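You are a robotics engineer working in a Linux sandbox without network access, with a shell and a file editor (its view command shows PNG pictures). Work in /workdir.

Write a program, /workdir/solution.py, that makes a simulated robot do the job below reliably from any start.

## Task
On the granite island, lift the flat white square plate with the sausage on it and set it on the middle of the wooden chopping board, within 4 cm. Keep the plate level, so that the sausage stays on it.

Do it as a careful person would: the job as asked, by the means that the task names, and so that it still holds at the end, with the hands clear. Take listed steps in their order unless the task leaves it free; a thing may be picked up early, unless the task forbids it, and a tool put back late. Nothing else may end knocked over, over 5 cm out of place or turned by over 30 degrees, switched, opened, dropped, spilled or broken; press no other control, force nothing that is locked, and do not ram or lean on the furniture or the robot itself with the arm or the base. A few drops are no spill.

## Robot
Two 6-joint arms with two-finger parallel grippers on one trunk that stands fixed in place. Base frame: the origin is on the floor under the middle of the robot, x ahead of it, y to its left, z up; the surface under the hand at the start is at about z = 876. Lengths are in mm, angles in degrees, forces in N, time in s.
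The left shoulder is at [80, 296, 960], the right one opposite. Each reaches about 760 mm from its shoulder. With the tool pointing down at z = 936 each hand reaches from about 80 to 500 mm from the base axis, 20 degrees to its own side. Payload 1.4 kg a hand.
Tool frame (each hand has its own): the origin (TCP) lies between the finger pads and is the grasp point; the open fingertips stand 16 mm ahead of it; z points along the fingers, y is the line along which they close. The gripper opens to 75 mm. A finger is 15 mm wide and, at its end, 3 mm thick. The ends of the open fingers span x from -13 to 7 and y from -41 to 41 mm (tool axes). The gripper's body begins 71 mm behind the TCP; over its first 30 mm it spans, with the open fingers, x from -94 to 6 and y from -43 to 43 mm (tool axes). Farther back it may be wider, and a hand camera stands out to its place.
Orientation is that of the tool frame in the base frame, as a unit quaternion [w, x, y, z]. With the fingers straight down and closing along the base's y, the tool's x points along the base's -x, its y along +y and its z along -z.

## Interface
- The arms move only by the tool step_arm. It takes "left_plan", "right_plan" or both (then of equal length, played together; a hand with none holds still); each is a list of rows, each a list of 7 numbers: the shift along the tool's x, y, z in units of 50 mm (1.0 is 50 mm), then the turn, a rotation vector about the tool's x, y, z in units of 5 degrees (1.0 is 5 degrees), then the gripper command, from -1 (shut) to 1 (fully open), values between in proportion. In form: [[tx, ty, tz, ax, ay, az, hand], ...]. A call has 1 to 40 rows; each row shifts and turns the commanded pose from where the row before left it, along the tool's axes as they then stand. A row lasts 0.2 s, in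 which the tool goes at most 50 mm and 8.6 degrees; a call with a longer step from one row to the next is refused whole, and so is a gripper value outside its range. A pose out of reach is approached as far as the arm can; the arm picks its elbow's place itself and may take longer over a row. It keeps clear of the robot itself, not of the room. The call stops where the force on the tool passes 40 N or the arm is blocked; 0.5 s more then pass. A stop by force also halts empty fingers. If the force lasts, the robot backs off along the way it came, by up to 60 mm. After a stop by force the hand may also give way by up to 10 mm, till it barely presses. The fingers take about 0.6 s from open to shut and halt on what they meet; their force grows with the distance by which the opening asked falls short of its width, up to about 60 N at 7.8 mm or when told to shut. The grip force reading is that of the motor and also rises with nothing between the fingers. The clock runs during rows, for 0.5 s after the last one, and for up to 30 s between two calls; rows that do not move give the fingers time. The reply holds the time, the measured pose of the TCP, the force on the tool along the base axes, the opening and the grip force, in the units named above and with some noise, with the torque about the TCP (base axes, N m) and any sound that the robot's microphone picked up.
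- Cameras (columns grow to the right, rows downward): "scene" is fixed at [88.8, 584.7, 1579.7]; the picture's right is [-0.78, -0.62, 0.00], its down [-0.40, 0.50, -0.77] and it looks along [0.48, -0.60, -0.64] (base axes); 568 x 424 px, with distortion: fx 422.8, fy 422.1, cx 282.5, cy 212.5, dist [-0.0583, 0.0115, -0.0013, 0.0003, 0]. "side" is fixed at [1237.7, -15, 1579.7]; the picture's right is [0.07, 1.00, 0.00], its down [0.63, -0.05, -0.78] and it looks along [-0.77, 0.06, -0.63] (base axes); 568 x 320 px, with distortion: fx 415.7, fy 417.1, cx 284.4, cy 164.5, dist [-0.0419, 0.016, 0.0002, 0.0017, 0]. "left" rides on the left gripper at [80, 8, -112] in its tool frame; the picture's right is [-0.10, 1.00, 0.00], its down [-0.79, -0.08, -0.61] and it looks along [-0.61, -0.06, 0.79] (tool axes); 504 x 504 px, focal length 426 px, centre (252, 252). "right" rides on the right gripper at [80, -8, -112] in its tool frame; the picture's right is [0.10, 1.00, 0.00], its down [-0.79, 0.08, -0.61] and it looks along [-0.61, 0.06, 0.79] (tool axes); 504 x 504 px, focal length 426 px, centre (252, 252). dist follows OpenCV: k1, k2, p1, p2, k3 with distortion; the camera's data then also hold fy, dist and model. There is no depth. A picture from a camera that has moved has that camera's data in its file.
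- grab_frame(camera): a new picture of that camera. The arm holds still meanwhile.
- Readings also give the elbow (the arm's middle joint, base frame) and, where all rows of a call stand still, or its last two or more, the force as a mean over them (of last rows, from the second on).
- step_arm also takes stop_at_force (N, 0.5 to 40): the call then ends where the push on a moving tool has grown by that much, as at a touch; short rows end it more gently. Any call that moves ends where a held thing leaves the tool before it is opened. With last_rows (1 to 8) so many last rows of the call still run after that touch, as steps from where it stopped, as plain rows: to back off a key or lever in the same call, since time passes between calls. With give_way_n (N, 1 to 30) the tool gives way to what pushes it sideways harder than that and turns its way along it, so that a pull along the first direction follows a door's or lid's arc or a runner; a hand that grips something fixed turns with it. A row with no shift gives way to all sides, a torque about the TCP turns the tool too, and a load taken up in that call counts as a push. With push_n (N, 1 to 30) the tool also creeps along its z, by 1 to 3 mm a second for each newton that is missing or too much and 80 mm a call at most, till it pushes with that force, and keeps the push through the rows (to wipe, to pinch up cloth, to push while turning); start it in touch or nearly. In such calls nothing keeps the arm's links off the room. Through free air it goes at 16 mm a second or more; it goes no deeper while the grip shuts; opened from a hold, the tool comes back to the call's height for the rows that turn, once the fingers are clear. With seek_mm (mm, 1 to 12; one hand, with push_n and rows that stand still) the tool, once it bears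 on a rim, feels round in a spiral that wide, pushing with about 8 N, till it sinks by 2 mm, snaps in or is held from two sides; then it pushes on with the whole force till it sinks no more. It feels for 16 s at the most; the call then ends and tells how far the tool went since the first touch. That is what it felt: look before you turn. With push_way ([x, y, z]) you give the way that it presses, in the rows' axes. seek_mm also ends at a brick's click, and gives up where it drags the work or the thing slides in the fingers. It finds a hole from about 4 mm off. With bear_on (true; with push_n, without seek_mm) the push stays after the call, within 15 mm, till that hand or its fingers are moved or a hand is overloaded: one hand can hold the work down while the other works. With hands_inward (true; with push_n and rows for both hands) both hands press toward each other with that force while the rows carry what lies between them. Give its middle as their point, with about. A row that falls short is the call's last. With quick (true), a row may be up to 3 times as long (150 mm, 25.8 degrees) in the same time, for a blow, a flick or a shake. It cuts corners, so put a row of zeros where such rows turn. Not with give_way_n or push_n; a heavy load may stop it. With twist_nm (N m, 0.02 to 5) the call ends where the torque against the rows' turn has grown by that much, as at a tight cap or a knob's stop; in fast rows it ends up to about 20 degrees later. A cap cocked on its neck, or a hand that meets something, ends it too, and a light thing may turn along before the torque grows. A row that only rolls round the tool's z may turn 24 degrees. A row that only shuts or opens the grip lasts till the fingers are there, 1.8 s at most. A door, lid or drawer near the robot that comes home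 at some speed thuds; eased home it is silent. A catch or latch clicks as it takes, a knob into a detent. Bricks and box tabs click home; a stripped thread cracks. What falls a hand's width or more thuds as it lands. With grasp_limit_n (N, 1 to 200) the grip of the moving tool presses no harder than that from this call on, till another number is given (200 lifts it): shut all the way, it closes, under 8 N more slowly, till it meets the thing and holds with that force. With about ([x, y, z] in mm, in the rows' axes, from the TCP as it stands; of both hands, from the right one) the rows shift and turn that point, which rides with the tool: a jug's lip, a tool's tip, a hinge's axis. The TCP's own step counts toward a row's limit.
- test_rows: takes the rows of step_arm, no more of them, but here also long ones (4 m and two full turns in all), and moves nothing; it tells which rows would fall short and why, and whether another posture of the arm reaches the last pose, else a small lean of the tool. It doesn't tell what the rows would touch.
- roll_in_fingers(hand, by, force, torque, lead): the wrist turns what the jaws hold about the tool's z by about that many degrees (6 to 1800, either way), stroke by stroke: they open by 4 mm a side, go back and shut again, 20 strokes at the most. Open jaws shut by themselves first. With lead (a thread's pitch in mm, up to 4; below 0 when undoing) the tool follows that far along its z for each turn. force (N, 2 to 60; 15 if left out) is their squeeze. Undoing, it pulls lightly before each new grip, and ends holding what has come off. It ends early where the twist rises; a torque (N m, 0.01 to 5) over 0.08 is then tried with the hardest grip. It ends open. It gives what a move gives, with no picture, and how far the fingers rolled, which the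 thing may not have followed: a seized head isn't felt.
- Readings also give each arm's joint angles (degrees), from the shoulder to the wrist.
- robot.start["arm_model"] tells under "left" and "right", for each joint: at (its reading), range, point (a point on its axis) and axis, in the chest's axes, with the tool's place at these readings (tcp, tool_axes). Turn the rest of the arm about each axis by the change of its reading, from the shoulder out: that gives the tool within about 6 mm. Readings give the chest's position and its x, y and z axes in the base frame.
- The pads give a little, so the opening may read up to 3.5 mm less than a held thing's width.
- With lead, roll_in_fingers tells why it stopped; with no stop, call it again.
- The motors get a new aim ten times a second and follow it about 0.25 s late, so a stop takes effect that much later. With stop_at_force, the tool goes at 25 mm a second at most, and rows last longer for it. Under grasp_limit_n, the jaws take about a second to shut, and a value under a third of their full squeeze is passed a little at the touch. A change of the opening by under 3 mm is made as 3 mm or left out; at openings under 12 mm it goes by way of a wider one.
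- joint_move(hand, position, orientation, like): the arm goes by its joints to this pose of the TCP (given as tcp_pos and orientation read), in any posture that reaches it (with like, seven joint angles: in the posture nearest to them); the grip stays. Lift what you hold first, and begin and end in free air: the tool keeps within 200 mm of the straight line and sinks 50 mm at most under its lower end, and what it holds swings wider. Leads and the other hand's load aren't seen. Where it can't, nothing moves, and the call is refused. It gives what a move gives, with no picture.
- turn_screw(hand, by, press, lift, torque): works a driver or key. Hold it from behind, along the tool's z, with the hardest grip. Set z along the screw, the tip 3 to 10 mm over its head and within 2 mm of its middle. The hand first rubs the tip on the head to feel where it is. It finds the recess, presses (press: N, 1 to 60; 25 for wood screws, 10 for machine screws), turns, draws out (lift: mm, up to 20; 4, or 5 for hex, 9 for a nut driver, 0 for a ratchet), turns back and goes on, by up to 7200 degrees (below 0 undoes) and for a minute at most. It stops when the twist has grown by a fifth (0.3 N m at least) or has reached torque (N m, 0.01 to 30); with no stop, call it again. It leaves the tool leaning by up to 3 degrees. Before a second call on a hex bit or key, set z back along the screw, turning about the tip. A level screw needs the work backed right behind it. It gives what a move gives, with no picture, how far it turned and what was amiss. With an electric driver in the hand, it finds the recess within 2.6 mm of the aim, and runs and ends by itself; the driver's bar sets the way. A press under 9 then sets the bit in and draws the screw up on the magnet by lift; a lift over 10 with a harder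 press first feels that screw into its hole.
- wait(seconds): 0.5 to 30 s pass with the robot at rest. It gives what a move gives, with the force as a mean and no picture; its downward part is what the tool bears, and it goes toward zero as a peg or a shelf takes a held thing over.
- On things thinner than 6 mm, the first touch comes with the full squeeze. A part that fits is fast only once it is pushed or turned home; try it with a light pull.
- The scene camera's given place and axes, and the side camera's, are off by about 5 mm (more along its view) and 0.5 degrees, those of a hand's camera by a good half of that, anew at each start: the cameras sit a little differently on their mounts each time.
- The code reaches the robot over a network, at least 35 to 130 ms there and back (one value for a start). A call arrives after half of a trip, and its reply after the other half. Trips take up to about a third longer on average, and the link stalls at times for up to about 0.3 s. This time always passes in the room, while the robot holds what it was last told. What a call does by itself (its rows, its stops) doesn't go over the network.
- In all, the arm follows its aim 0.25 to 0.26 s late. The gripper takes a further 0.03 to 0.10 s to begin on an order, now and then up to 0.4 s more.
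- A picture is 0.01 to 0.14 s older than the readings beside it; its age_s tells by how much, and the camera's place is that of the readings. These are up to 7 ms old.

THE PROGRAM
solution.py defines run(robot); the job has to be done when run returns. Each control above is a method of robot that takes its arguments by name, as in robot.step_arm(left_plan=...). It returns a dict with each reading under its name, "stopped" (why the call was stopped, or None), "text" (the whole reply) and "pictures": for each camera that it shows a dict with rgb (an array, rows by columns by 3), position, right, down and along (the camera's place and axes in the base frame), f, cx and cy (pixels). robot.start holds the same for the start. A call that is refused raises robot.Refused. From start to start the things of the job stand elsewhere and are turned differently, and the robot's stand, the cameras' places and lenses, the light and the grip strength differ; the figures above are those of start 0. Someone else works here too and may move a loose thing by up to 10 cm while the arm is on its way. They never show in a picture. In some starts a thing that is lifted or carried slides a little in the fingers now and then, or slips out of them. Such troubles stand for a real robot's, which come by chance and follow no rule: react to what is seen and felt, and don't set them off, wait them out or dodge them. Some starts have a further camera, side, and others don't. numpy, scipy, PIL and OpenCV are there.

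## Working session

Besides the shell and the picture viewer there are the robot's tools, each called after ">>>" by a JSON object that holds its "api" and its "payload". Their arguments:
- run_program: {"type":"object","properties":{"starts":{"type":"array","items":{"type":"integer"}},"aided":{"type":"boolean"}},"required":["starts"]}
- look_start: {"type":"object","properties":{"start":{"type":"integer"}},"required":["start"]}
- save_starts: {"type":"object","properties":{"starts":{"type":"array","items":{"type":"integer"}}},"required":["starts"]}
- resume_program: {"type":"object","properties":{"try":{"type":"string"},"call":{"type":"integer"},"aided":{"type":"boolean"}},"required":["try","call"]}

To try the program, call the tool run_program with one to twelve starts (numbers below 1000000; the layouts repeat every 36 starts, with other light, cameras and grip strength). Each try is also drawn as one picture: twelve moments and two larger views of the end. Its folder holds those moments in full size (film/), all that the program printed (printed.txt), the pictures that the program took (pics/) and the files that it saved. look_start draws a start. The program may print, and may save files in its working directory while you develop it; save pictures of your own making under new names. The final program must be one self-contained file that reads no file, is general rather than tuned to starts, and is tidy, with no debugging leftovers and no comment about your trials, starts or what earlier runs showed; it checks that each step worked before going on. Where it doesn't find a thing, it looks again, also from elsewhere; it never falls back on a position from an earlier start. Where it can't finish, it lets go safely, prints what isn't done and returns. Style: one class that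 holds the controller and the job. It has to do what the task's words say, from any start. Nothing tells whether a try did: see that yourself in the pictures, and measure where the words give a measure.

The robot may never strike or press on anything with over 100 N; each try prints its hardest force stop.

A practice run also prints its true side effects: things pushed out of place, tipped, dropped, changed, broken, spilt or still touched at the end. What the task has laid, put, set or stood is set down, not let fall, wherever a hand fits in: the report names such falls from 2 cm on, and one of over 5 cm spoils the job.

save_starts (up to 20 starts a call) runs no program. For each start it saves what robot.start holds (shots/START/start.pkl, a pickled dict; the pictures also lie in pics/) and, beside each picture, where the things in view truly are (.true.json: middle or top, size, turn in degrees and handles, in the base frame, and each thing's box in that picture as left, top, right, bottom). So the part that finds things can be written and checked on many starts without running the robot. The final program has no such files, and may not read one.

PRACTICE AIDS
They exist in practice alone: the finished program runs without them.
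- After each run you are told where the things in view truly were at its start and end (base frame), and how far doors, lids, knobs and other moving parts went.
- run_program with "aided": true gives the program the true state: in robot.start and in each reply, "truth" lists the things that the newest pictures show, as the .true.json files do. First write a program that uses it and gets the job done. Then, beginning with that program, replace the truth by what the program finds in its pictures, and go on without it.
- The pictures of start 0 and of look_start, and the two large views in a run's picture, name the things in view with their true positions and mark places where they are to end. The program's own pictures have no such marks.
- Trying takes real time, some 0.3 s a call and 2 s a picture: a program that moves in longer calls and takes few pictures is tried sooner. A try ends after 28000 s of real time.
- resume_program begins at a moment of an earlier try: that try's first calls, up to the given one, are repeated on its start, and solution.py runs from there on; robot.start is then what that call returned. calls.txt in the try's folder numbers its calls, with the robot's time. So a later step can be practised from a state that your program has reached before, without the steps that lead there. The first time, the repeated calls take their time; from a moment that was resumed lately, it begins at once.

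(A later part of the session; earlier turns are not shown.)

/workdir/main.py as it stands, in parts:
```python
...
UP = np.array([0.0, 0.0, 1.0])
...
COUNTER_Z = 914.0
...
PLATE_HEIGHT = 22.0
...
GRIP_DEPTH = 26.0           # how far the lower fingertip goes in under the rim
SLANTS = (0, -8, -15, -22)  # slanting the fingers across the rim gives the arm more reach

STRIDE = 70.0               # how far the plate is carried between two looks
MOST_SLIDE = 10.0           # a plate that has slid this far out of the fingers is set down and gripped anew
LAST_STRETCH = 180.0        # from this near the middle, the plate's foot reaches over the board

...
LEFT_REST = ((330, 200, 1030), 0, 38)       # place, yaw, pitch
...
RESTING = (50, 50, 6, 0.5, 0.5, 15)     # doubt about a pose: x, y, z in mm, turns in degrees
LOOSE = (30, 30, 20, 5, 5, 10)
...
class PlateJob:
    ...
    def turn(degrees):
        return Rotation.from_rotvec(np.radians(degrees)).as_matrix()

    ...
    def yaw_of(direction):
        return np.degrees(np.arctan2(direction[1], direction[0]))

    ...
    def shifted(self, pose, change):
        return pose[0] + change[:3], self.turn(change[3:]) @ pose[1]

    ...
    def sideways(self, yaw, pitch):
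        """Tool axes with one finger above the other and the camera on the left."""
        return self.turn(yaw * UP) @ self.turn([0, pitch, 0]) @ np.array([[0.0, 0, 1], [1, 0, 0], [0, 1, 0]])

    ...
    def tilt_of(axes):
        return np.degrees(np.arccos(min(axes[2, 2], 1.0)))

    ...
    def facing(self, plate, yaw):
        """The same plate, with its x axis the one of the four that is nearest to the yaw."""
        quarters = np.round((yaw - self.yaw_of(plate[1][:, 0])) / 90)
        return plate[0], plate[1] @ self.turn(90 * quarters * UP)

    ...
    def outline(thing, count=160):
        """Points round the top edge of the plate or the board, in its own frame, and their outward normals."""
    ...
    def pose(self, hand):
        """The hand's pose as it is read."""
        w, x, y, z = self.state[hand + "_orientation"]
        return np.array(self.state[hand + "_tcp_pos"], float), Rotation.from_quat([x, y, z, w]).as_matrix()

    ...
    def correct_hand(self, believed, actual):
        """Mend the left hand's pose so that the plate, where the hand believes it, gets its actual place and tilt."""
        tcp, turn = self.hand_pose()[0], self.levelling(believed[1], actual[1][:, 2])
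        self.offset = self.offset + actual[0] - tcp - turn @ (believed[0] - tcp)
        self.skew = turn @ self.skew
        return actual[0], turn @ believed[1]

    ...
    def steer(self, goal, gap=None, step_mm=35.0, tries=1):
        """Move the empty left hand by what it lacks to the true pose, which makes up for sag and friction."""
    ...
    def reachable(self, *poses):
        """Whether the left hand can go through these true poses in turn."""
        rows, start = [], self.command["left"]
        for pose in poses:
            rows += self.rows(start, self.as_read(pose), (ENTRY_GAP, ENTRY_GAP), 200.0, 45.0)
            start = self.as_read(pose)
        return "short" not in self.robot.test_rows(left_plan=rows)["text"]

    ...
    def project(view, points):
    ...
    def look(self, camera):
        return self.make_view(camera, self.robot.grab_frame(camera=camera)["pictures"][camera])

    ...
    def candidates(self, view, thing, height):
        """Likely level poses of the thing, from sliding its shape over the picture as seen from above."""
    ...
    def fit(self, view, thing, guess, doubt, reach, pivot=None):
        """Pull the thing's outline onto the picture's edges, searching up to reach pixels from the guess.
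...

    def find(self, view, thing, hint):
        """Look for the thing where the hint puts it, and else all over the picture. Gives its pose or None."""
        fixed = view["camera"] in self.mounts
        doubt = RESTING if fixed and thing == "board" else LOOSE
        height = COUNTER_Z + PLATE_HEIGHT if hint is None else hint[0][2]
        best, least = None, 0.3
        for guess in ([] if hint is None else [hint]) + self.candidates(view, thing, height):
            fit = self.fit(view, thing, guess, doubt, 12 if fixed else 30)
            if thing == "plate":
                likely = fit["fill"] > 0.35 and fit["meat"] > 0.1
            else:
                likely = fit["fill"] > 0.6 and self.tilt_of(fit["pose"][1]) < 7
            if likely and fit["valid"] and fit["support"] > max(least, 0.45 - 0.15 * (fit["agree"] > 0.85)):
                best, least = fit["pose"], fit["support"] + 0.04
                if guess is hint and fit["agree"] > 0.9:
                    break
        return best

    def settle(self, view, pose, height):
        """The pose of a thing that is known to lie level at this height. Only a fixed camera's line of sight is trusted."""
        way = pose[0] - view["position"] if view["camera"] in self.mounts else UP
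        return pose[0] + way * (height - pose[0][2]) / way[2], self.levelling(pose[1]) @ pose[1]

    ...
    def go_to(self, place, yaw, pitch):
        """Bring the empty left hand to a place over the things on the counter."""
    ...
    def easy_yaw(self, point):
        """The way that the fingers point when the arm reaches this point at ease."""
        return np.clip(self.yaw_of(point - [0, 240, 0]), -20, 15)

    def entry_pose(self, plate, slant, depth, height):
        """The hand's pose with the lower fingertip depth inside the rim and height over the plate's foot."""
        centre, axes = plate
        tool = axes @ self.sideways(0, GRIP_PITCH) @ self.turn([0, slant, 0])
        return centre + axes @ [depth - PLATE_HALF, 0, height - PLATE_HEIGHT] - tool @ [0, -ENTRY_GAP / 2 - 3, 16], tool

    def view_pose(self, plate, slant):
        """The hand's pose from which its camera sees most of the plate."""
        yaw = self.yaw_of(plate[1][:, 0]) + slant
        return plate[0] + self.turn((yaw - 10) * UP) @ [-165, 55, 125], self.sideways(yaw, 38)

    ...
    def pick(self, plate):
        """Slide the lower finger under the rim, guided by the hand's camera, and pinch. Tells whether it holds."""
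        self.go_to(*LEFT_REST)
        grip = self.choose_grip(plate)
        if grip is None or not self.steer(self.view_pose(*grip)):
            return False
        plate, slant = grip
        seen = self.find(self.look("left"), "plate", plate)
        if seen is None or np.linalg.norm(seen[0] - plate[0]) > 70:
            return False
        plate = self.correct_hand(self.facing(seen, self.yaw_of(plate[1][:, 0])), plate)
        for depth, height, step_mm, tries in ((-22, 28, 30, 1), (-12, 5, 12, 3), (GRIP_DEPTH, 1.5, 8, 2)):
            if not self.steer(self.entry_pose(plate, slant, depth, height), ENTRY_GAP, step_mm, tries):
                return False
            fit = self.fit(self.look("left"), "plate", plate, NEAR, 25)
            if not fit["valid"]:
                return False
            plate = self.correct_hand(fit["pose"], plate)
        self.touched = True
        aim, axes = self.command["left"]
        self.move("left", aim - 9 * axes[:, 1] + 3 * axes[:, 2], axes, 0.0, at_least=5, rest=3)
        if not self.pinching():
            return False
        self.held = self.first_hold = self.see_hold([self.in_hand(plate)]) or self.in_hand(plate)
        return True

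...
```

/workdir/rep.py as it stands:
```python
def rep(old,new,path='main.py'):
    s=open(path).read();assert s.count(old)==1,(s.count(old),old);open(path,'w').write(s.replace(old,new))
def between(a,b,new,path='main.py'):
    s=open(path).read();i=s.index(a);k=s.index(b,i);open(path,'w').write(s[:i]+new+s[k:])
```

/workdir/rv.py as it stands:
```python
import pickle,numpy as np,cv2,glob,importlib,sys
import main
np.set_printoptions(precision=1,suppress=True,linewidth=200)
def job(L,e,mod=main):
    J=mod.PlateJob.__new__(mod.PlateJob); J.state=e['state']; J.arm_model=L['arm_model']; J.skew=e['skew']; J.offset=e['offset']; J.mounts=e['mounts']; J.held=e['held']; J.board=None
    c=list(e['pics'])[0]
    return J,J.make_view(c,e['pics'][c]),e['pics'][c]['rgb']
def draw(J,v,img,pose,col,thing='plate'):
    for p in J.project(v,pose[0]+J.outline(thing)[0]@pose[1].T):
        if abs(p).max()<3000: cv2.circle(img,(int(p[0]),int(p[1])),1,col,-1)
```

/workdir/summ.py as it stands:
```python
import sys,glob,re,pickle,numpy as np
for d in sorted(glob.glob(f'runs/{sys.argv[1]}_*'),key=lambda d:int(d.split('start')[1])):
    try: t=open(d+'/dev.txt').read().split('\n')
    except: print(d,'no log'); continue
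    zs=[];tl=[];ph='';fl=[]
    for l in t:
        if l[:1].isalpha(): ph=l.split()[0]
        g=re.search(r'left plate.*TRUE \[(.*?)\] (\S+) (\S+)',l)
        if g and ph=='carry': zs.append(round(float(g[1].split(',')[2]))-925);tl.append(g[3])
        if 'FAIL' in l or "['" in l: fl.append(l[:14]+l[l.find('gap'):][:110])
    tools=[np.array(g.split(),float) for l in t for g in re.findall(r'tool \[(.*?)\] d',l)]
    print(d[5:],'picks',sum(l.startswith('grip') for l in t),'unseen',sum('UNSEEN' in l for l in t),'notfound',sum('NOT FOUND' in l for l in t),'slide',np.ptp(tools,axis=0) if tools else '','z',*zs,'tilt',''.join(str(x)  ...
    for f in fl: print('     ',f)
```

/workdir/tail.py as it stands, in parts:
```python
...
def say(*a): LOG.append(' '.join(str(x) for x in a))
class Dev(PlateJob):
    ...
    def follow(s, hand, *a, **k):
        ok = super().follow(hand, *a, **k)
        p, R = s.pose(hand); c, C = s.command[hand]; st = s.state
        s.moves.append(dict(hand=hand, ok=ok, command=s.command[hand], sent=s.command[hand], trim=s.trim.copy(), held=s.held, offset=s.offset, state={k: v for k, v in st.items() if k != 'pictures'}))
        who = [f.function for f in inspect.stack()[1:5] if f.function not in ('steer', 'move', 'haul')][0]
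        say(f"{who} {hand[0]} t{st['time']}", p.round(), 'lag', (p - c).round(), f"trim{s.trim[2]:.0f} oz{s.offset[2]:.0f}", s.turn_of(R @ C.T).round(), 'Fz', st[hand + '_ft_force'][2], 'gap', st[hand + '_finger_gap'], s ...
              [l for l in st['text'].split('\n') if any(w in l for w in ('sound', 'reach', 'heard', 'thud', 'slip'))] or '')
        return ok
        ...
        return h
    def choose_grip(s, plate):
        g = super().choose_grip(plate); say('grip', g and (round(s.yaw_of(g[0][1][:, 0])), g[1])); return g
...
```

View /workdir/runs/039_start1048/film.png

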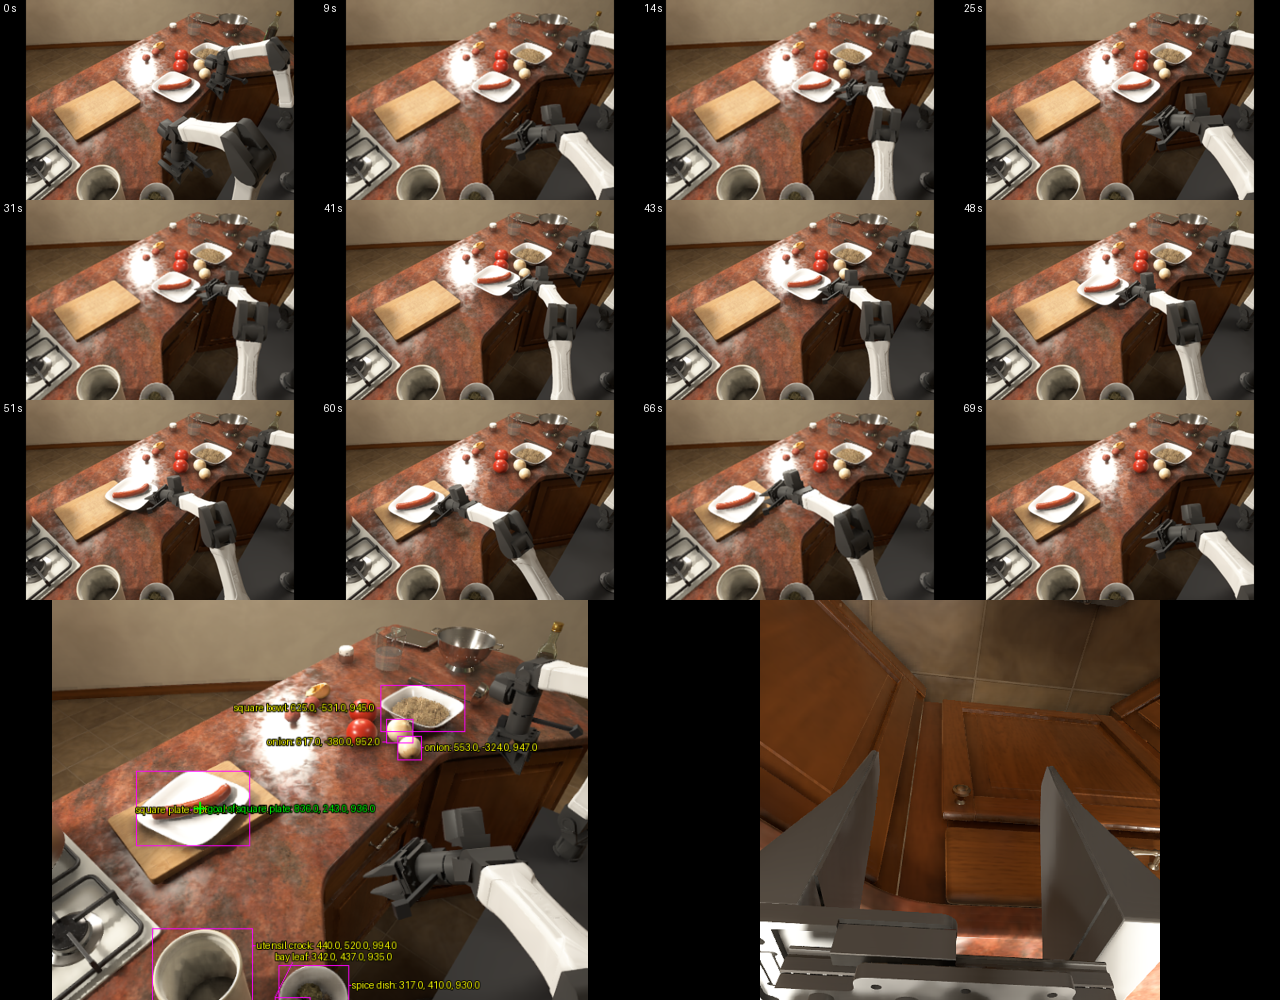

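View /workdir/runs/039_start10056/film.png

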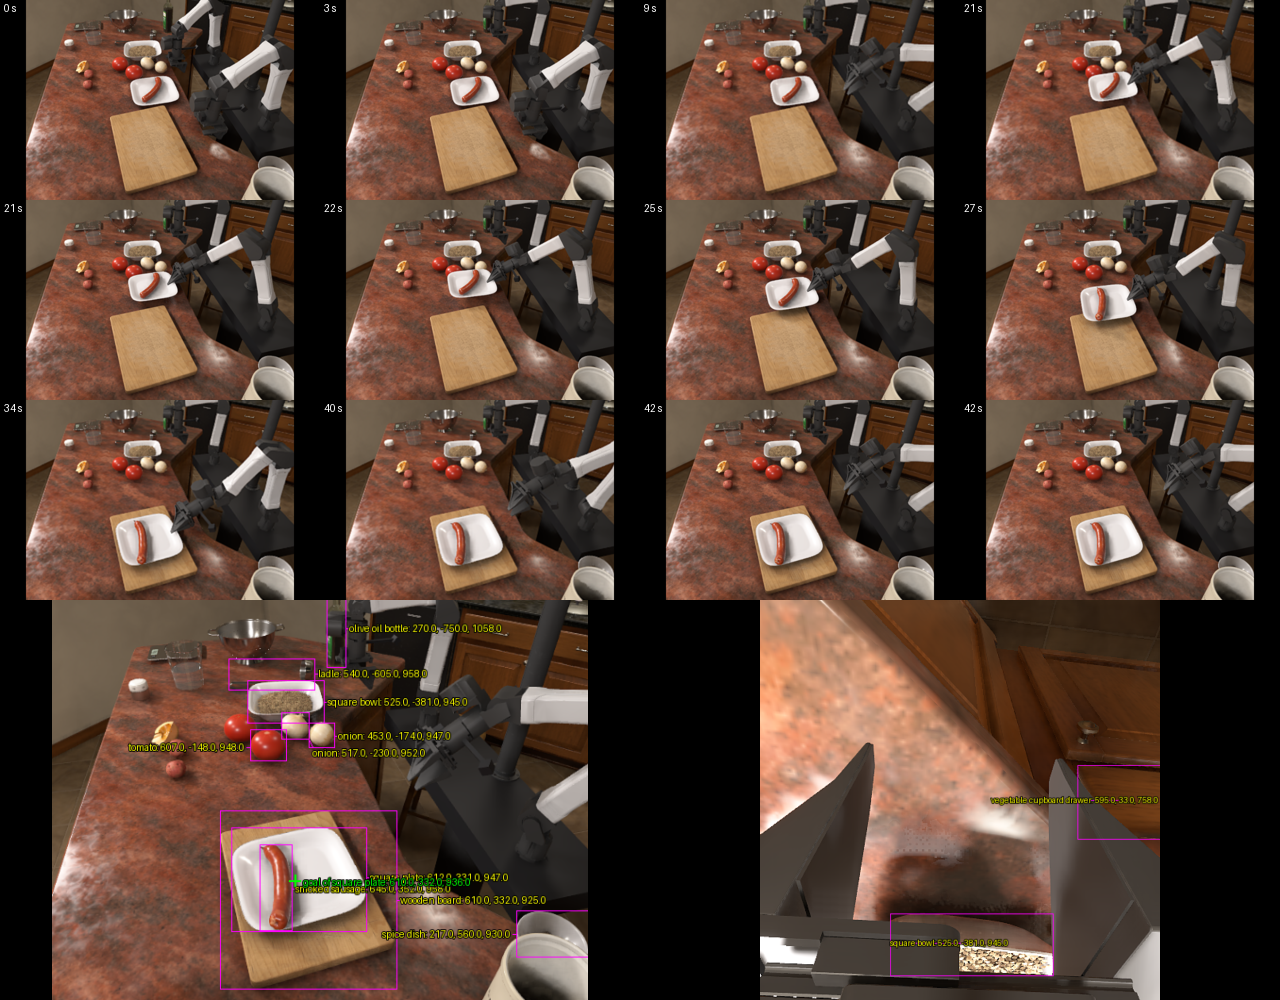

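```bash
cd /workdir && grep -v 'board' runs/040_start10056/dev.txt | grep -v 'scene\|side' | cut -c1-170; cat runs/039_start10056/calls.txt | tr '\n' ';'; ls runs/039_start10056/pics/*left.png
```

```text
rise r t1.4 [ 298. -245.  990.] lag [-1. -0. -6.] trim0 oz0 [-0.  1. -0.] Fz -4.5 gap 75.1 0.0  
work r t2.9 [ 252. -400.  994.] lag [ 2. -0. -0.] trim0 oz0 [-0. -0. -0.] Fz 1.2 gap 75.1 0.0  
rise l t5.0 [305. 298. 991.] lag [-0.  0. -4.] trim0 oz0 [ 0.  1. -0.] Fz -4.2 gap 75.1 0.0  
go_to l t8.5 [ 331.  199. 1030.] lag [ 1. -1. -0.] trim0 oz0 [-0.  1. -0.] Fz 2.9 gap 31.9 0.0  
grip (0, 0)
pick l t9.9 [ 366.   94. 1060.] lag [-0.  1. -1.] trim0 oz0 [-0.  0. -0.] Fz -3.0 gap 31.9 0.1  
   #2 left plate [531.  13. 927.] [ 0.6  1.3 -0.1] s0.69 a1.00  tool [-80.  -4. 213.] TRUE [528.0, 13.0, 925.0] 90.0 0
pick l t11.6 [394.  12. 966.] lag [1. 1. 2.] trim0 oz4 [-1.  0.  0.] Fz 1.8 gap 31.9 0.1  
   #3 left plate [521.   9. 937.] [-0.4 -0.3 -0.6] s0.45 a1.00  tool [ -2.  34. 141.] TRUE [528.0, 13.0, 925.0] 90.0 0
pick l t12.8 [402.  10. 942.] lag [-1. -1.  5.] trim0 oz4 [-1. -1.  0.] Fz 3.2 gap 31.9 0.1  
pick l t13.6 [403.  12. 936.] lag [-1.  0.  3.] trim0 oz4 [-0. -0. -0.] Fz 1.1 gap 31.9 0.1  
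pick l t14.3 [404.  12. 936.] lag [-1.  1.  0.] trim0 oz4 [ 0.  0. -0.] Fz -0.2 gap 31.9 0.0  
   #4 left plate [522.  11. 935.] [ 0.1  0.  -0.1] s0.46 a1.00  tool [  2.  56. 120.] TRUE [528.0, 13.0, 925.0] 90.0 0
pick l t16.0 [442.  12. 937.] lag [-2.  1.  2.] trim0 oz5 [ 0. -0.  0.] Fz 1.7 gap 31.9 0.1  
pick l t16.8 [443.  12. 935.] lag [-2.  1.  3.] trim0 oz5 [ 0. -0.  0.] Fz 1.6 gap 31.9 0.1  
   #5 left plate [520.   9. 935.] [0.1 0.  0.6] s0.29 a1.00  tool [-1. 38. 86.] TRUE [528.0, 13.0, 925.0] 90.0 0
pick l t19.0 [442.  10. 927.] lag [-1. -1.  4.] trim0 oz6 [-0.  0. -0.] Fz 2.2 gap 2.9 51.7  
   #6 left plate [523.   9. 938.] [ 0.5  0.6 -0.4] s0.29 a0.87  tool [ 0. 49. 84.] TRUE [533.0, 12.0, 926.0] 91.0 1
carry l t21.3 [444.   8. 956.] lag [ -8.   1. -46.] trim0 oz6 [ 4.  7. -3.] Fz -6.9 gap 2.9 52.5  
   #9 left plate [526.   9. 967.] [0.3 1.  0.7] s0.29 a0.85  tool [ 3. 48. 85.] d[-0.3  0.9  1.3] TRUE [535.0, 10.0, 952.0] 90.0 1
carry l t23.8 [462.  74. 963.] lag [ -9.   0. -42.] trim-1 oz4 [ 4.  8. -2.] Fz -5.6 gap 2.9 51.8  
   #12 left plate [546.  73. 973.] [-1.5  0.7 -0.1] s0.28 a0.85  tool [ 0. 48. 85.] d[-0.9  1.4 -0.2] TRUE [557.0, 74.0, 961.0] 89.0 1
carry l t26.3 [478. 144. 964.] lag [-11.  -0. -45.] trim-1 oz4 [ 4.  8. -2.] Fz -4.4 gap 2.9 51.6  
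   #15 left plate [565. 148. 975.] [-0.3 -0.3  3.8] s0.27 a0.81  tool [ 1. 48. 85.] d[-0.8  1.4  0. ] TRUE [573.0, 150.0, 964.0] 93.0 1
set_down l t32.9 [518. 314. 945.] lag [ 3. -0. -2.] trim-0 oz4 [0. 0. 0.] Fz 1.7 gap 2.9 52.1  
set_down l t34.1 [518. 314. 944.] lag [ 2. -0.  6.] trim1 oz4 [ 0. -0.  0.] Fz 3.8 gap 2.9 51.7  
   #18 left plate [604. 325. 956.] [ 0.  -0.5  8.3] s0.26 a0.78  tool [ 1. 48. 85.] d[-0.8  1.3  0.1] TRUE [612.0, 331.0, 949.0] 98.0 1
let_go l t36.7 [523. 314. 954.] lag [ 3. -0.  3.] trim1 oz5 [ 0. -2.  0.] Fz -0.9 gap 31.9 0.1  
withdraw l t38.5 [475. 308. 954.] lag [ 4. -1. -0.] trim1 oz5 [ 0. -0. -0.] Fz -1.9 gap 31.9 0.0  
withdraw l t39.8 [ 452.  306. 1034.] lag [ 1.  0. -6.] trim1 oz5 [ 0.  1. -0.] Fz -1.8 gap 31.9 0.0  
go_to l t41.3 [ 331.  199. 1027.] lag [ 1. -1. -3.] trim1 oz5 [ 0.  0. -0.] Fz -3.2 gap 31.9 0.0  
1 1.4 s step_arm;2 2.9 s step_arm;3 3.0 s grab_frame;4 3.3 s grab_frame;5 5.0 s step_arm;6 8.6 s step_arm;7 8.7 s test_rows;8 10.0 s step_arm;9 10.1 s grab_frame;10 11.7 s step_arm;11 11.7 s grab_frame;12 12.9 s step_arm;13 13.7 s step_arm;14 13.7 s grab_frame;15 15.3 s step_arm;16 16.1 s step_arm;17 16.1 s grab_frame;18 18.3 s step_arm;19 18.4 s grab_frame;20 20.6 s step_arm;21 20.7 s grab_frame;22 20.9 s grab_frame;23 21.1 s grab_frame;24 22.2 s step_arm;25 22.3 s grab_frame;26 22.5 s grab_frame;27 22.7 s grab_frame;28 24.5 s step_arm;29 24.5 s grab_frame;30 24.8 s grab_frame;31 25.0 s grab_frame;32 26.9 s step_arm;33 27.0 s grab_frame;34 27.2 s grab_frame;35 27.4 s grab_frame;36 33.6 s step_arm;37 34.5 s step_arm;38 34.6 s grab_frame;39 34.8 s grab_frame;40 35.0 s grab_frame;41 37.2 s step_arm;42 38.9 s step_arm;43 40.3 s step_arm;44 41.9 s step_arm;45 42.0 s grab_frame;46 42.3 s grab_frame;runs/039_start10056/pics/000_left.png
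runs/039_start10056/pics/010_left.png
runs/039_start10056/pics/012_left.png
runs/039_start10056/pics/016_left.png
runs/039_start10056/pics/019_left.png
runs/039_start10056/pics/021_left.png
runs/039_start10056/pics/026_left.png
runs/039_start10056/pics/030_left.png
runs/039_start10056/pics/034_left.png
runs/039_start10056/pics/038_left.png
runs/039_start10056/pics/044_left.png
```

```bash
cd /workdir && python - <<'E'
import cv2,numpy as np,json,glob
from scipy.spatial.transform import Rotation as R
np.set_printoptions(precision=1,suppress=True)
d='runs/039_start10056/pics/'
ims=[];A0=None
for n in ('019','021','026','030','034','038','044'):
    ims.append(cv2.resize(cv2.imread(d+n+'_left.png'),(380,380)))
    j=json.load(open(d+n+'_left.json'));A=np.c_[j['right'],j['down'],j['along']]
    if n=='021':A0=A
    if A0 is not None: print(n,j['position'],np.degrees(R.from_matrix(A@A0.T).as_rotvec()))
ims.append(ims[0]*0)
cv2.imwrite('v/a.png',np.vstack([np.hstack(ims[:4]),np.hstack(ims[4:])]))
E
```

```text
021 [350.6, 90.6, 986.0] [-0.  0. -0.]
026 [352.3, 88.2, 1012.2] [ 0.1 -0.8 -0.2]
030 [354.0, 88.8, 1020.2] [-0.4 -3.2 -0.9]
034 [366.2, 153.5, 1017.1] [-0.6 -2.3  1.5]
038 [380.2, 220.9, 1018.7] [-0.4 -3.6  3.2]
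044 [402.8, 385.1, 1003.3] [ 1.4 -3.   8.1]
```

View /workdir/v/a.png

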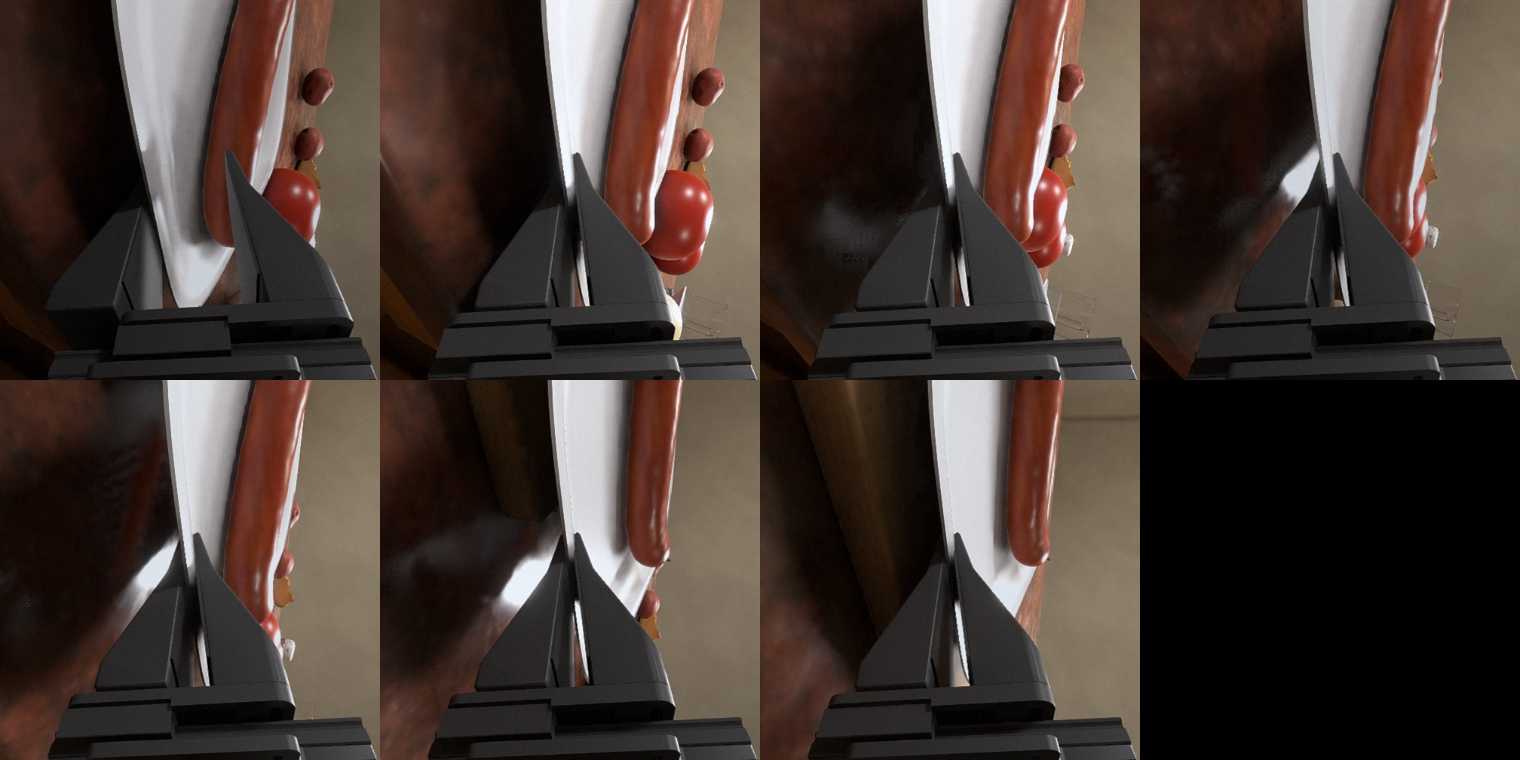

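```bash
cd /workdir && cat > tnear.py <<'E'
from rv import *
import time
rng=np.random.default_rng(0)
S=[];seen=set()
for d in sorted(glob.glob('runs/*/log.pkl'))[::-1]:
    try: L=pickle.load(open(d,'rb'))
    except Exception as x: continue
    k=d.split('start')[1]
    if 'arm_model' not in L or k in seen: continue
    seen.add(k);n=0
    for e in L['log']:
        if 'left' in e['pics'] and len(e['fits'])==1 and tuple(e['fits'][0].get('doubt',()))==main.NEAR and 'mounts' in e and n<3:
            S.append((d,n,L,e));n+=1
print(len(S))
for st in range(3):
    E=[];A=[]
    for d,n,L,e in S:
        if n!=st: continue
        J,v,_=job(L,e);f=e['fits'][0];o=J.outline('plate')[0]
        a,b=(J.project(v,p[0]+o@p[1].T) for p in(f['guess'],f['pose']))
        ins=(b>0).all(1)&(b<504).all(1)
        E.append(np.linalg.norm(a-b,axis=1)[ins].mean());A.append(f['agree'])
    print(st,len(E),'px',np.sort(E)[[len(E)//2,-3,-2,-1]],'agree',np.sort(A)[:4]*100)
opts={'25':(25,),'25,50':(25,50),'20,40,70':(20,40,70)}
for st in range(3):
  for mm in (6,12,18):
    ok={k:0 for k in opts};wrong=dict(ok);N=0
    for d,n,L,e in S:
        if n!=st: continue
        J,v,_=job(L,e);P=e['fits'][0]['pose'];N+=1
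        u=rng.normal(size=3);w=rng.normal(size=3)
        g=J.shifted(P,np.r_[u/np.linalg.norm(u)*mm,w/np.linalg.norm(w)*mm/6])
        F={r:J.fit(v,'plate',g,main.NEAR,r) for r in(20,25,40,50,70)}
        for k,rs in opts.items():
            f=F[rs[0]]
            for r in rs[1:]:
                if F[r]['support']>f['support']+.02: f=F[r]
            if f['valid']:
                if np.linalg.norm(f['pose'][0]-P[0])<4: ok[k]+=1
                else: wrong[k]+=1
    print(st,mm,N,{k:(ok[k],wrong[k]) for k in opts},flush=True)
E
python tnear.py
```

```text
120
0 40 px [ 5.9 12.3 14.  14.1] agree [ 96.   98.8 100.  100. ]
1 40 px [4.6 6.2 6.3 6.4] agree [78.6 93.2 94.6 94.6]
2 40 px [2.9 6.  6.4 9. ] agree [94.7 96.7 97.9 97.9]
0 6 40 {'25': (36, 4), '25,50': (36, 4), '20,40,70': (36, 4)}
0 12 40 {'25': (17, 23), '25,50': (17, 23), '20,40,70': (17, 23)}
0 18 40 {'25': (12, 28), '25,50': (13, 27), '20,40,70': (12, 28)}
1 6 40 {'25': (38, 2), '25,50': (38, 2), '20,40,70': (38, 2)}
1 12 40 {'25': (19, 21), '25,50': (19, 21), '20,40,70': (19, 21)}
1 18 40 {'25': (6, 32), '25,50': (9, 31), '20,40,70': (9, 31)}
2 6 40 {'25': (38, 2), '25,50': (38, 2), '20,40,70': (40, 0)}
2 12 40 {'25': (19, 21), '25,50': (27, 13), '20,40,70': (29, 11)}
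2 18 40 {'25': (6, 29), '25,50': (12, 28), '20,40,70': (12, 28)}
```

```bash
cd /workdir && python - <<'E'
from rep import *
rep('''SLANTS = (0, -8, -15, -22)  # slanting the fingers across the rim gives the arm more reach
''','''SLANTS = (0, -8, -15, -22)  # slanting the fingers across the rim gives the arm more reach
SPARE_REACH = (25.0, 10.0)  # wanted and least; a fully stretched arm follows badly
VIEWPOINTS = ((-165, 55, 125), (-205, 65, 165))     # from the plate, for the hand's camera
SWING = 8.0                 # degrees by which the hand's camera may look past where it is read to
''')
between('''    def find(self, view, thing, hint):''','''    def settle(''','''    def swung(self, view, pose):
        """The poses that the thing seems to have if the camera looks a little to one side or another."""
        turns = [self.turn(view["axes"] @ [a, b, 0]) for a in (0, -SWING, SWING) for b in (0, -SWING, SWING)]
        return [(view["position"] + turn @ (pose[0] - view["position"]), turn @ pose[1]) for turn in turns]

    def find(self, view, thing, hint):
        """Look for the thing where the hint puts it, and else all over the picture. Gives its pose or None."""
        fixed = view["camera"] in self.mounts
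        doubt = RESTING if fixed and thing == "board" else LOOSE
        height = COUNTER_Z + PLATE_HEIGHT if hint is None else hint[0][2]
        hints = [] if hint is None else [hint] if fixed else self.swung(view, hint)
        best, least = None, 0.3
        for count, guess in enumerate(hints + self.candidates(view, thing, height)):
            fit = self.fit(view, thing, guess, doubt, 12 if fixed else 40)
            if thing == "plate":
                likely = fit["fill"] > 0.35 and fit["meat"] > 0.1
            else:
                likely = fit["fill"] > 0.6 and self.tilt_of(fit["pose"][1]) < 7
            if likely and fit["valid"] and fit["support"] > max(least, 0.45 - 0.15 * (fit["agree"] > 0.85)):
                best, least = fit["pose"], fit["support"] + 0.04
                if count < len(hints) and fit["agree"] > 0.9:
                    break
        return best

''')
between('''    def view_pose(self, plate, slant):''','''        for depth, height, step_mm, tries in''','''    def view_pose(self, plate, slant, viewpoint):
        """A pose of the hand from which its camera sees most of the plate."""
        yaw = self.yaw_of(plate[1][:, 0]) + slant
        return plate[0] + self.turn((yaw - 10) * UP) @ viewpoint, self.sideways(yaw, 38)

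    def choose_slant(self, plate):
        """The least slant at which the arm can enter along the plate's x axis and lift, with reach to spare; or None."""
        for spare in SPARE_REACH:
            for slant in SLANTS:
                position, axes = self.entry_pose(plate, slant, GRIP_DEPTH + spare, 0)
                lifting = position + 120 * UP, self.turn(-10 * plate[1][:, 1]) @ axes
                if self.reachable(self.entry_pose(plate, slant, -22, 28), (position, axes), lifting):
                    return slant
        return None

    def choose_grip(self, plate):
        """The plate with its x axis pointing in from the side to grip, and the fingers' slant; or None."""
        plate = self.facing(plate, self.easy_yaw(plate[0]))
        for quarter in (0, -90, 90):
            turned = plate[0], plate[1] @ self.turn(quarter * UP)
            slant = self.choose_slant(turned)
            if slant is not None:
                return turned, slant
        return None

    def sight(self, plate, slant):
        """Find the plate with the hand's camera and mend the hand's pose by it. Gives the plate's pose or None."""
        for viewpoint in VIEWPOINTS:
            if self.steer(self.view_pose(plate, slant, viewpoint)):
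                seen = self.find(self.look("left"), "plate", plate)
                if seen is not None and np.linalg.norm(seen[0] - plate[0]) < 80:
                    return self.correct_hand(self.facing(seen, self.yaw_of(plate[1][:, 0])), plate)
        return None

    def pick(self, plate):
        """Slide the lower finger under the rim, guided by the hand's camera, and pinch. Tells whether it holds."""
        self.go_to(*LEFT_REST)
        grip = self.choose_grip(plate)
        plate = None if grip is None else self.sight(*grip)
        slant = None if plate is None else self.choose_slant(plate)
        if slant is None:
            return False
''')
rep('''    def choose_grip(s, plate):''','''    def choose_slant(s, plate):
        g = super().choose_slant(plate); say('slant', g); return g
    def choose_grip(s, plate):''','tail.py')
rep("'gap', st[hand + '_finger_gap']","'elb', st[hand + '_joint angles'][3], 'gap', st[hand + '_finger_gap']",'tail.py')
E
sed -i "s/^opts=.*/opts={'new':lambda J,v,h:J.find(v,'plate',h)}/" tview.py && python tview.py; cat tail_reach.py tail_moved.py; cat main.py tail.py > solution.py
```

```text
5 58 {'new': (58, 0, 0.12)}
8 58 {'new': (58, 0, 0.14)}
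11 58 {'new': (58, 0, 0.17)}
14 58 {'new': (52, 0, 0.21)}

def run(robot):
    s = PlateJob(robot); s.go_to(*LEFT_REST)
    for x, y, yaw in ((400,130,-12),(440,150,-12),(440,270,0),(480,400,15),(480,450,15),(420,450,10)):
        out = []
        for pitch in (42, 50, 58):
            zs = [z for z in (1100,1140,1180,1220,1260,1300) if s.reachable((np.array([x,y,z],float), s.sideways(yaw,pitch)))]
            out.append((pitch, max(zs, default=None)))
        print(x, y, yaw, out)

import os
class Dist(Dev):
    first = True
    def survey(s):
        p = super().survey()
        if s.first:
            s.first = False
            rng = np.random.default_rng(int.from_bytes(os.urandom(4), 'little'))
            d = s.turn(rng.uniform(0, 360) * UP) @ [rng.uniform(25, 100), 0, 0]; a = rng.uniform(-20, 20)
            e = s.turn(rng.uniform(0, 360) * UP) @ [rng.uniform(25, 100), 0, 0]
            print('believed off by', d.round(), round(a), 'board', e.round())
            s.board = s.board[0] + e, s.board[1]
            return p[0] + d, s.turn(a * UP) @ p[1]
        return p
Dev = Dist
```

>>> {"api": "run_program", "payload": {"starts": [12048,1048,3069,8123,0,31], "aided": true}}

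```text
start 12048: the program ran to its end; ended at 48 s after 50 calls; force stops 0; side effects: none; picture: runs/041_start12048/film.png
truly, at the start (base frame, mm): square plate middle [528.0, -37.0, 925.0], turned 90.0 degrees; board top [630.0, 314.0, 936.0], turned 22.0 degrees; onion middle [453.0, -224.0, 947.0], turned 109.0 degrees; onion middle [517.0, -280.0, 952.0], turned 89.0 degrees; spice dish middle [217.0, 510.0, 930.0], turned 90.0 degrees; bay leaf middle [242.0, 537.0, 935.0], turned 48.0 degrees; square bowl middle [525.0, -431.0, 945.0], turned 84.0 degrees; smoked sausage middle [526.0, -38.0, 934.0]; bay leaf middle [206.0, 545.0, 936.0], turned 108.0 degrees; tomato middle [607.0, -198.0, 948.0]; wooden board middle [630.0, 314.0, 925.0], turned 22.0 degrees; utensil crock middle [340.0, 620.0, 994.0], turned 90.0 degrees; tomato middle [675.0, -310.0, 947.0]; vegetable cupboard drawer middle [595.0, -17.0, 758.0], slid to 0.0 (shut 0.0, open 370.0)
truly, at the end (base frame, mm): square plate middle [639.0, 311.0, 947.0], turned 95.0 degrees; board top [630.0, 314.0, 936.0], turned 22.0 degrees; onion middle [453.0, -224.0, 947.0], turned 109.0 degrees; square bowl middle [525.0, -431.0, 945.0], turned 84.0 degrees; onion middle [517.0, -280.0, 952.0], turned 89.0 degrees; smoked sausage middle [637.0, 309.0, 956.0]; wooden board middle [630.0, 314.0, 925.0], turned 22.0 degrees; spice dish middle [217.0, 510.0, 930.0], turned 90.0 degrees; ladle middle [540.0, -655.0, 958.0], turned -178.0 degrees; bay leaf middle [242.0, 537.0, 935.0], turned 48.0 degrees; bay leaf middle [206.0, 545.0, 936.0], turned 108.0 degrees; olive oil bottle middle [270.0, -800.0, 1058.0], turned 100.0 degrees; utensil crock middle [340.0, 620.0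, 994.0], turned 90.0 degrees; tomato middle [607.0, -198.0, 948.0]; vegetable cupboard drawer middle [595.0, -17.0, 758.0], slid to 0.0 (shut 0.0, open 370.0); tomato middle [675.0, -310.0, 947.0]
truly, parts that move: vegetable cupboard drawer slides from 0 (shut) to 370 (open) mm: 0 at the start, 0 to 0 on the way, 0 at the end
Done: the plate stands 6 mm from the board's middle.

start 1048: the program ran to its end; ended at 54 s after 58 calls; force stops 0; side effects: none; picture: runs/041_start1048/film.png
truly, at the start (base frame, mm): square plate middle [628.0, -137.0, 925.0], turned 90.0 degrees; board top [836.0, 243.0, 936.0], turned 82.0 degrees; onion middle [553.0, -324.0, 947.0], turned 109.0 degrees; spice dish middle [317.0, 410.0, 930.0], turned 90.0 degrees; bay leaf middle [342.0, 437.0, 935.0], turned 48.0 degrees; bay leaf middle [306.0, 445.0, 936.0], turned 108.0 degrees; onion middle [617.0, -380.0, 952.0], turned 89.0 degrees; smoked sausage middle [626.0, -138.0, 934.0]; tomato middle [707.0, -298.0, 948.0]; utensil crock middle [440.0, 520.0, 994.0], turned 90.0 degrees; square bowl middle [625.0, -531.0, 945.0], turned 84.0 degrees; vegetable cupboard drawer middle [695.0, -117.0, 758.0], slid to 0.0 (shut 0.0, open 370.0); tomato middle [775.0, -410.0, 947.0]
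truly, at the end (base frame, mm): square plate middle [838.0, 243.0, 947.0], turned 101.0 degrees; board top [836.0, 243.0, 936.0], turned 82.0 degrees; spice dish middle [317.0, 410.0, 930.0], turned 90.0 degrees; bay leaf middle [342.0, 437.0, 935.0], turned 48.0 degrees; bay leaf middle [306.0, 445.0, 936.0], turned 108.0 degrees; onion middle [553.0, -324.0, 947.0], turned 109.0 degrees; utensil crock middle [440.0, 520.0, 994.0], turned 90.0 degrees; onion middle [617.0, -380.0, 952.0], turned 89.0 degrees; square bowl middle [625.0, -531.0, 945.0], turned 84.0 degrees
truly, parts that move: vegetable cupboard drawer slides from 0 (shut) to 370 (open) mm: 0 at the start, 0 to 0 on the way, 0 at the end
Done: the plate stands 3 mm from the board's middle.

start 3069: the program ran to its end; ended at 47 s after 51 calls; force stops 0; side effects: none; picture: runs/041_start3069/film.png
truly, at the start (base frame, mm): square plate middle [628.0, -137.0, 925.0], turned 90.0 degrees; board top [689.0, 204.0, 936.0], turned -13.0 degrees; spice dish middle [317.0, 410.0, 930.0], turned 90.0 degrees; onion middle [553.0, -324.0, 947.0], turned 109.0 degrees; bay leaf middle [342.0, 437.0, 935.0], turned 48.0 degrees; bay leaf middle [306.0, 445.0, 936.0], turned 108.0 degrees; onion middle [617.0, -380.0, 952.0], turned 89.0 degrees; smoked sausage middle [626.0, -138.0, 934.0]; tomato middle [707.0, -298.0, 948.0]; utensil crock middle [440.0, 520.0, 994.0], turned 90.0 degrees; square bowl middle [625.0, -531.0, 945.0], turned 84.0 degrees; vegetable cupboard drawer middle [695.0, -117.0, 758.0], slid to 0.0 (shut 0.0, open 370.0); wooden board middle [689.0, 204.0, 925.0], turned -13.0 degrees; tomato middle [775.0, -410.0, 947.0]
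truly, at the end (base frame, mm): square plate middle [686.0, 205.0, 947.0], turned 95.0 degrees; board top [689.0, 204.0, 936.0], turned -13.0 degrees; spice dish middle [317.0, 410.0, 930.0], turned 90.0 degrees; bay leaf middle [342.0, 437.0, 935.0], turned 48.0 degrees; bay leaf middle [306.0, 445.0, 936.0], turned 108.0 degrees; onion middle [553.0, -324.0, 947.0], turned 109.0 degrees; utensil crock middle [440.0, 520.0, 994.0], turned 90.0 degrees; smoked sausage middle [684.0, 203.0, 956.0]; wooden board middle [689.0, 204.0, 925.0], turned -13.0 degrees; onion middle [617.0, -380.0, 952.0], turned 89.0 degrees; square bowl middle [625.0, -531.0, 945.0], turned 84.0 degrees
truly, parts that move: vegetable cupboard drawer slides from 0 (shut) to 370 (open) mm: 0 at the start, 0 to 0 on the way, 0 at the end
Done: the plate stands 3 mm from the board's middle.

start 8123: the program ran to its end; ended at 48 s after 51 calls; force stops 0; side effects: none; picture: runs/041_start8123/film.png
truly, at the start (base frame, mm): square plate middle [628.0, -137.0, 925.0], turned 90.0 degrees; board top [663.0, 215.0, 936.0], turned -70.0 degrees; onion middle [553.0, -324.0, 947.0], turned 109.0 degrees; spice dish middle [317.0, 410.0, 930.0], turned 90.0 degrees; bay leaf middle [342.0, 437.0, 935.0], turned 48.0 degrees; bay leaf middle [306.0, 445.0, 936.0], turned 108.0 degrees; onion middle [617.0, -380.0, 952.0], turned 89.0 degrees; smoked sausage middle [626.0, -138.0, 934.0]; tomato middle [707.0, -298.0, 948.0]; utensil crock middle [440.0, 520.0, 994.0], turned 90.0 degrees; square bowl middle [625.0, -531.0, 945.0], turned 84.0 degrees; wooden board middle [663.0, 215.0, 925.0], turned -70.0 degrees; vegetable cupboard drawer middle [695.0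, -117.0, 758.0], slid to 0.0 (shut 0.0, open 370.0); tomato middle [775.0, -410.0, 947.0]
truly, at the end (base frame, mm): square plate middle [666.0, 212.0, 947.0], turned 94.0 degrees; board top [663.0, 215.0, 936.0], turned -71.0 degrees; spice dish middle [317.0, 410.0, 930.0], turned 90.0 degrees; bay leaf middle [342.0, 437.0, 935.0], turned 48.0 degrees; bay leaf middle [306.0, 445.0, 936.0], turned 108.0 degrees; onion middle [553.0, -324.0, 947.0], turned 109.0 degrees; smoked sausage middle [664.0, 211.0, 956.0]; utensil crock middle [440.0, 520.0, 994.0], turned 90.0 degrees; wooden board middle [663.0, 215.0, 925.0], turned -71.0 degrees; onion middle [617.0, -380.0, 952.0], turned 89.0 degrees; square bowl middle [625.0, -531.0, 945.0], turned 84.0 degrees
truly, parts that move: vegetable cupboard drawer slides from 0 (shut) to 370 (open) mm: 0 at the start, 0 to 0 on the way, 0 at the end
Done: the plate stands 4 mm from the board's middle.

start 0: the program ran to its end; ended at 49 s after 50 calls; force stops 0; side effects: none; picture: runs/041_start0/film.png
truly, at the start (base frame, mm): square plate middle [628.0, -137.0, 925.0], turned 90.0 degrees; board top [644.0, 209.0, 936.0], turned 80.0 degrees; onion middle [553.0, -324.0, 947.0], turned 109.0 degrees; spice dish middle [317.0, 410.0, 930.0], turned 90.0 degrees; bay leaf middle [342.0, 437.0, 935.0], turned 48.0 degrees; bay leaf middle [306.0, 445.0, 936.0], turned 108.0 degrees; onion middle [617.0, -380.0, 952.0], turned 89.0 degrees; smoked sausage middle [626.0, -138.0, 934.0]; tomato middle [707.0, -298.0, 948.0]; utensil crock middle [440.0, 520.0, 994.0], turned 90.0 degrees; square bowl middle [625.0, -531.0, 945.0], turned 84.0 degrees; wooden board middle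 [644.0, 209.0, 925.0], turned 80.0 degrees; vegetable cupboard drawer middle [695.0, -117.0, 758.0], slid to 0.0 (shut 0.0, open 370.0); tomato middle [775.0, -410.0, 947.0]
truly, at the end (base frame, mm): square plate middle [645.0, 216.0, 947.0], turned 96.0 degrees; board top [644.0, 209.0, 936.0], turned 80.0 degrees; spice dish middle [317.0, 410.0, 930.0], turned 90.0 degrees; bay leaf middle [342.0, 437.0, 935.0], turned 48.0 degrees; bay leaf middle [306.0, 445.0, 936.0], turned 108.0 degrees; onion middle [553.0, -324.0, 947.0], turned 109.0 degrees; smoked sausage middle [643.0, 215.0, 956.0]; wooden board middle [644.0, 209.0, 925.0], turned 80.0 degrees; utensil crock middle [440.0, 520.0, 994.0], turned 90.0 degrees; onion middle [617.0, -380.0, 952.0], turned 89.0 degrees; square bowl middle [625.0, -531.0, 945.0], turned 84.0 degrees
truly, parts that move: vegetable cupboard drawer slides from 0 (shut) to 370 (open) mm: 0 at the start, 0 to 0 on the way, 0 at the end
Done: the plate stands 5 mm from the board's middle.

start 31: the program ran to its end; ended at 50 s after 50 calls; force stops 0; side effects: none; picture: runs/041_start31/film.png
truly, at the start (base frame, mm): square plate middle [628.0, -137.0, 925.0], turned 90.0 degrees; board top [684.0, 207.0, 936.0], turned -107.0 degrees; onion middle [553.0, -324.0, 947.0], turned 109.0 degrees; spice dish middle [317.0, 410.0, 930.0], turned 90.0 degrees; bay leaf middle [342.0, 437.0, 935.0], turned 48.0 degrees; bay leaf middle [306.0, 445.0, 936.0], turned 108.0 degrees; onion middle [617.0, -380.0, 952.0], turned 89.0 degrees; smoked sausage middle [626.0, -138.0, 934.0]; tomato middle [707.0, -298.0, 948.0]; utensil crock middle [440.0, 520.0, 994.0], turned 90.0 degrees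; square bowl middle [625.0, -531.0, 945.0], turned 84.0 degrees; vegetable cupboard drawer middle [695.0, -117.0, 758.0], slid to 0.0 (shut 0.0, open 370.0); wooden board middle [684.0, 207.0, 925.0], turned -107.0 degrees; tomato middle [775.0, -410.0, 947.0]
truly, at the end (base frame, mm): square plate middle [690.0, 213.0, 947.0], turned 98.0 degrees; board top [684.0, 207.0, 936.0], turned -107.0 degrees; spice dish middle [317.0, 410.0, 930.0], turned 90.0 degrees; bay leaf middle [342.0, 437.0, 935.0], turned 48.0 degrees; bay leaf middle [306.0, 445.0, 936.0], turned 108.0 degrees; onion middle [553.0, -324.0, 947.0], turned 109.0 degrees; utensil crock middle [440.0, 520.0, 994.0], turned 90.0 degrees; smoked sausage middle [688.0, 212.0, 956.0]; wooden board middle [684.0, 207.0, 925.0], turned -107.0 degrees; onion middle [617.0, -380.0, 952.0], turned 89.0 degrees; square bowl middle [625.0, -531.0, 945.0], turned 84.0 degrees
truly, parts that move: vegetable cupboard drawer slides from 0 (shut) to 370 (open) mm: 0 at the start, 0 to 0 on the way, 0 at the end
Done: the plate stands 7 mm from the board's middle.
```

```bash
cd /workdir && python summ.py 041; for d in runs/041_*; do echo $d $(grep '^slant' $d/dev.txt | tr '\n' ' ') elb $(grep -o 'l t.*elb [0-9.]*' $d/dev.txt | sed 's/.*elb //' | cut -d. -f1 | tr '\n' ' '); done
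```

```text
041_start0 picks 1 unseen 0 notfound 2 slide [3. 1. 1.] z 32 40 40 39 tilt 1110
041_start31 picks 1 unseen 0 notfound 0 slide [3. 1. 0.] z 28 38 40 39 tilt 2101
041_start1048 picks 1 unseen 0 notfound 0 slide [1. 1. 1.] z 38 24 43 30 34 37 tilt 211111
041_start3069 picks 1 unseen 0 notfound 0 slide [2. 0. 0.] z 33 33 36 38 tilt 1110
041_start8123 picks 1 unseen 0 notfound 0 slide [1. 0. 0.] z 34 32 38 38 tilt 1101
041_start12048 picks 1 unseen 0 notfound 0 slide [2. 1. 1.] z 19 39 35 34 33 tilt 30111
runs/041_start0 slant -8 slant -8 elb 99 132 69 57 58 59 59 48 45 46 36 67 84 97 123 124 123 133 125 132
runs/041_start1048 slant -8 slant -8 elb 97 132 70 65 64 64 64 54 54 54 46 65 61 69 73 74 66 67 65 80 73 132
runs/041_start12048 slant 0 slant 0 elb 98 132 93 96 98 99 97 96 96 92 93 107 118 127 136 134 142 131 132
runs/041_start3069 slant -15 slant -8 elb 98 131 68 61 61 62 62 50 49 50 43 67 82 94 116 116 115 125 118 132
runs/041_start31 slant -8 slant -8 elb 98 132 61 62 61 62 63 51 49 50 44 68 83 92 113 113 112 123 117 132
runs/041_start8123 slant -15 slant -8 elb 98 132 69 59 59 61 62 51 49 49 43 69 85 98 123 123 122 131 123 132
```

```bash
cd /workdir && grep 'NOT FOUND' runs/041_start0/dev.txt; cat > tail_second.py <<'E'

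class Second(Dev):
    blind = True
    def find(s, view, thing, hint):
        if view['camera'] == 'left' and s.blind:
            s.blind = False
            return None
        return super().find(view, thing, hint)
Dev = Second
E
cat main.py tail.py tail_second.py tail_moved.py > solution.py
```

```text
   #7 scene plate NOT FOUND TRUE [637.0, -140.0, 957.0] 90.0 1
   #10 scene plate NOT FOUND TRUE [638.0, -89.0, 965.0] 91.0 1
```

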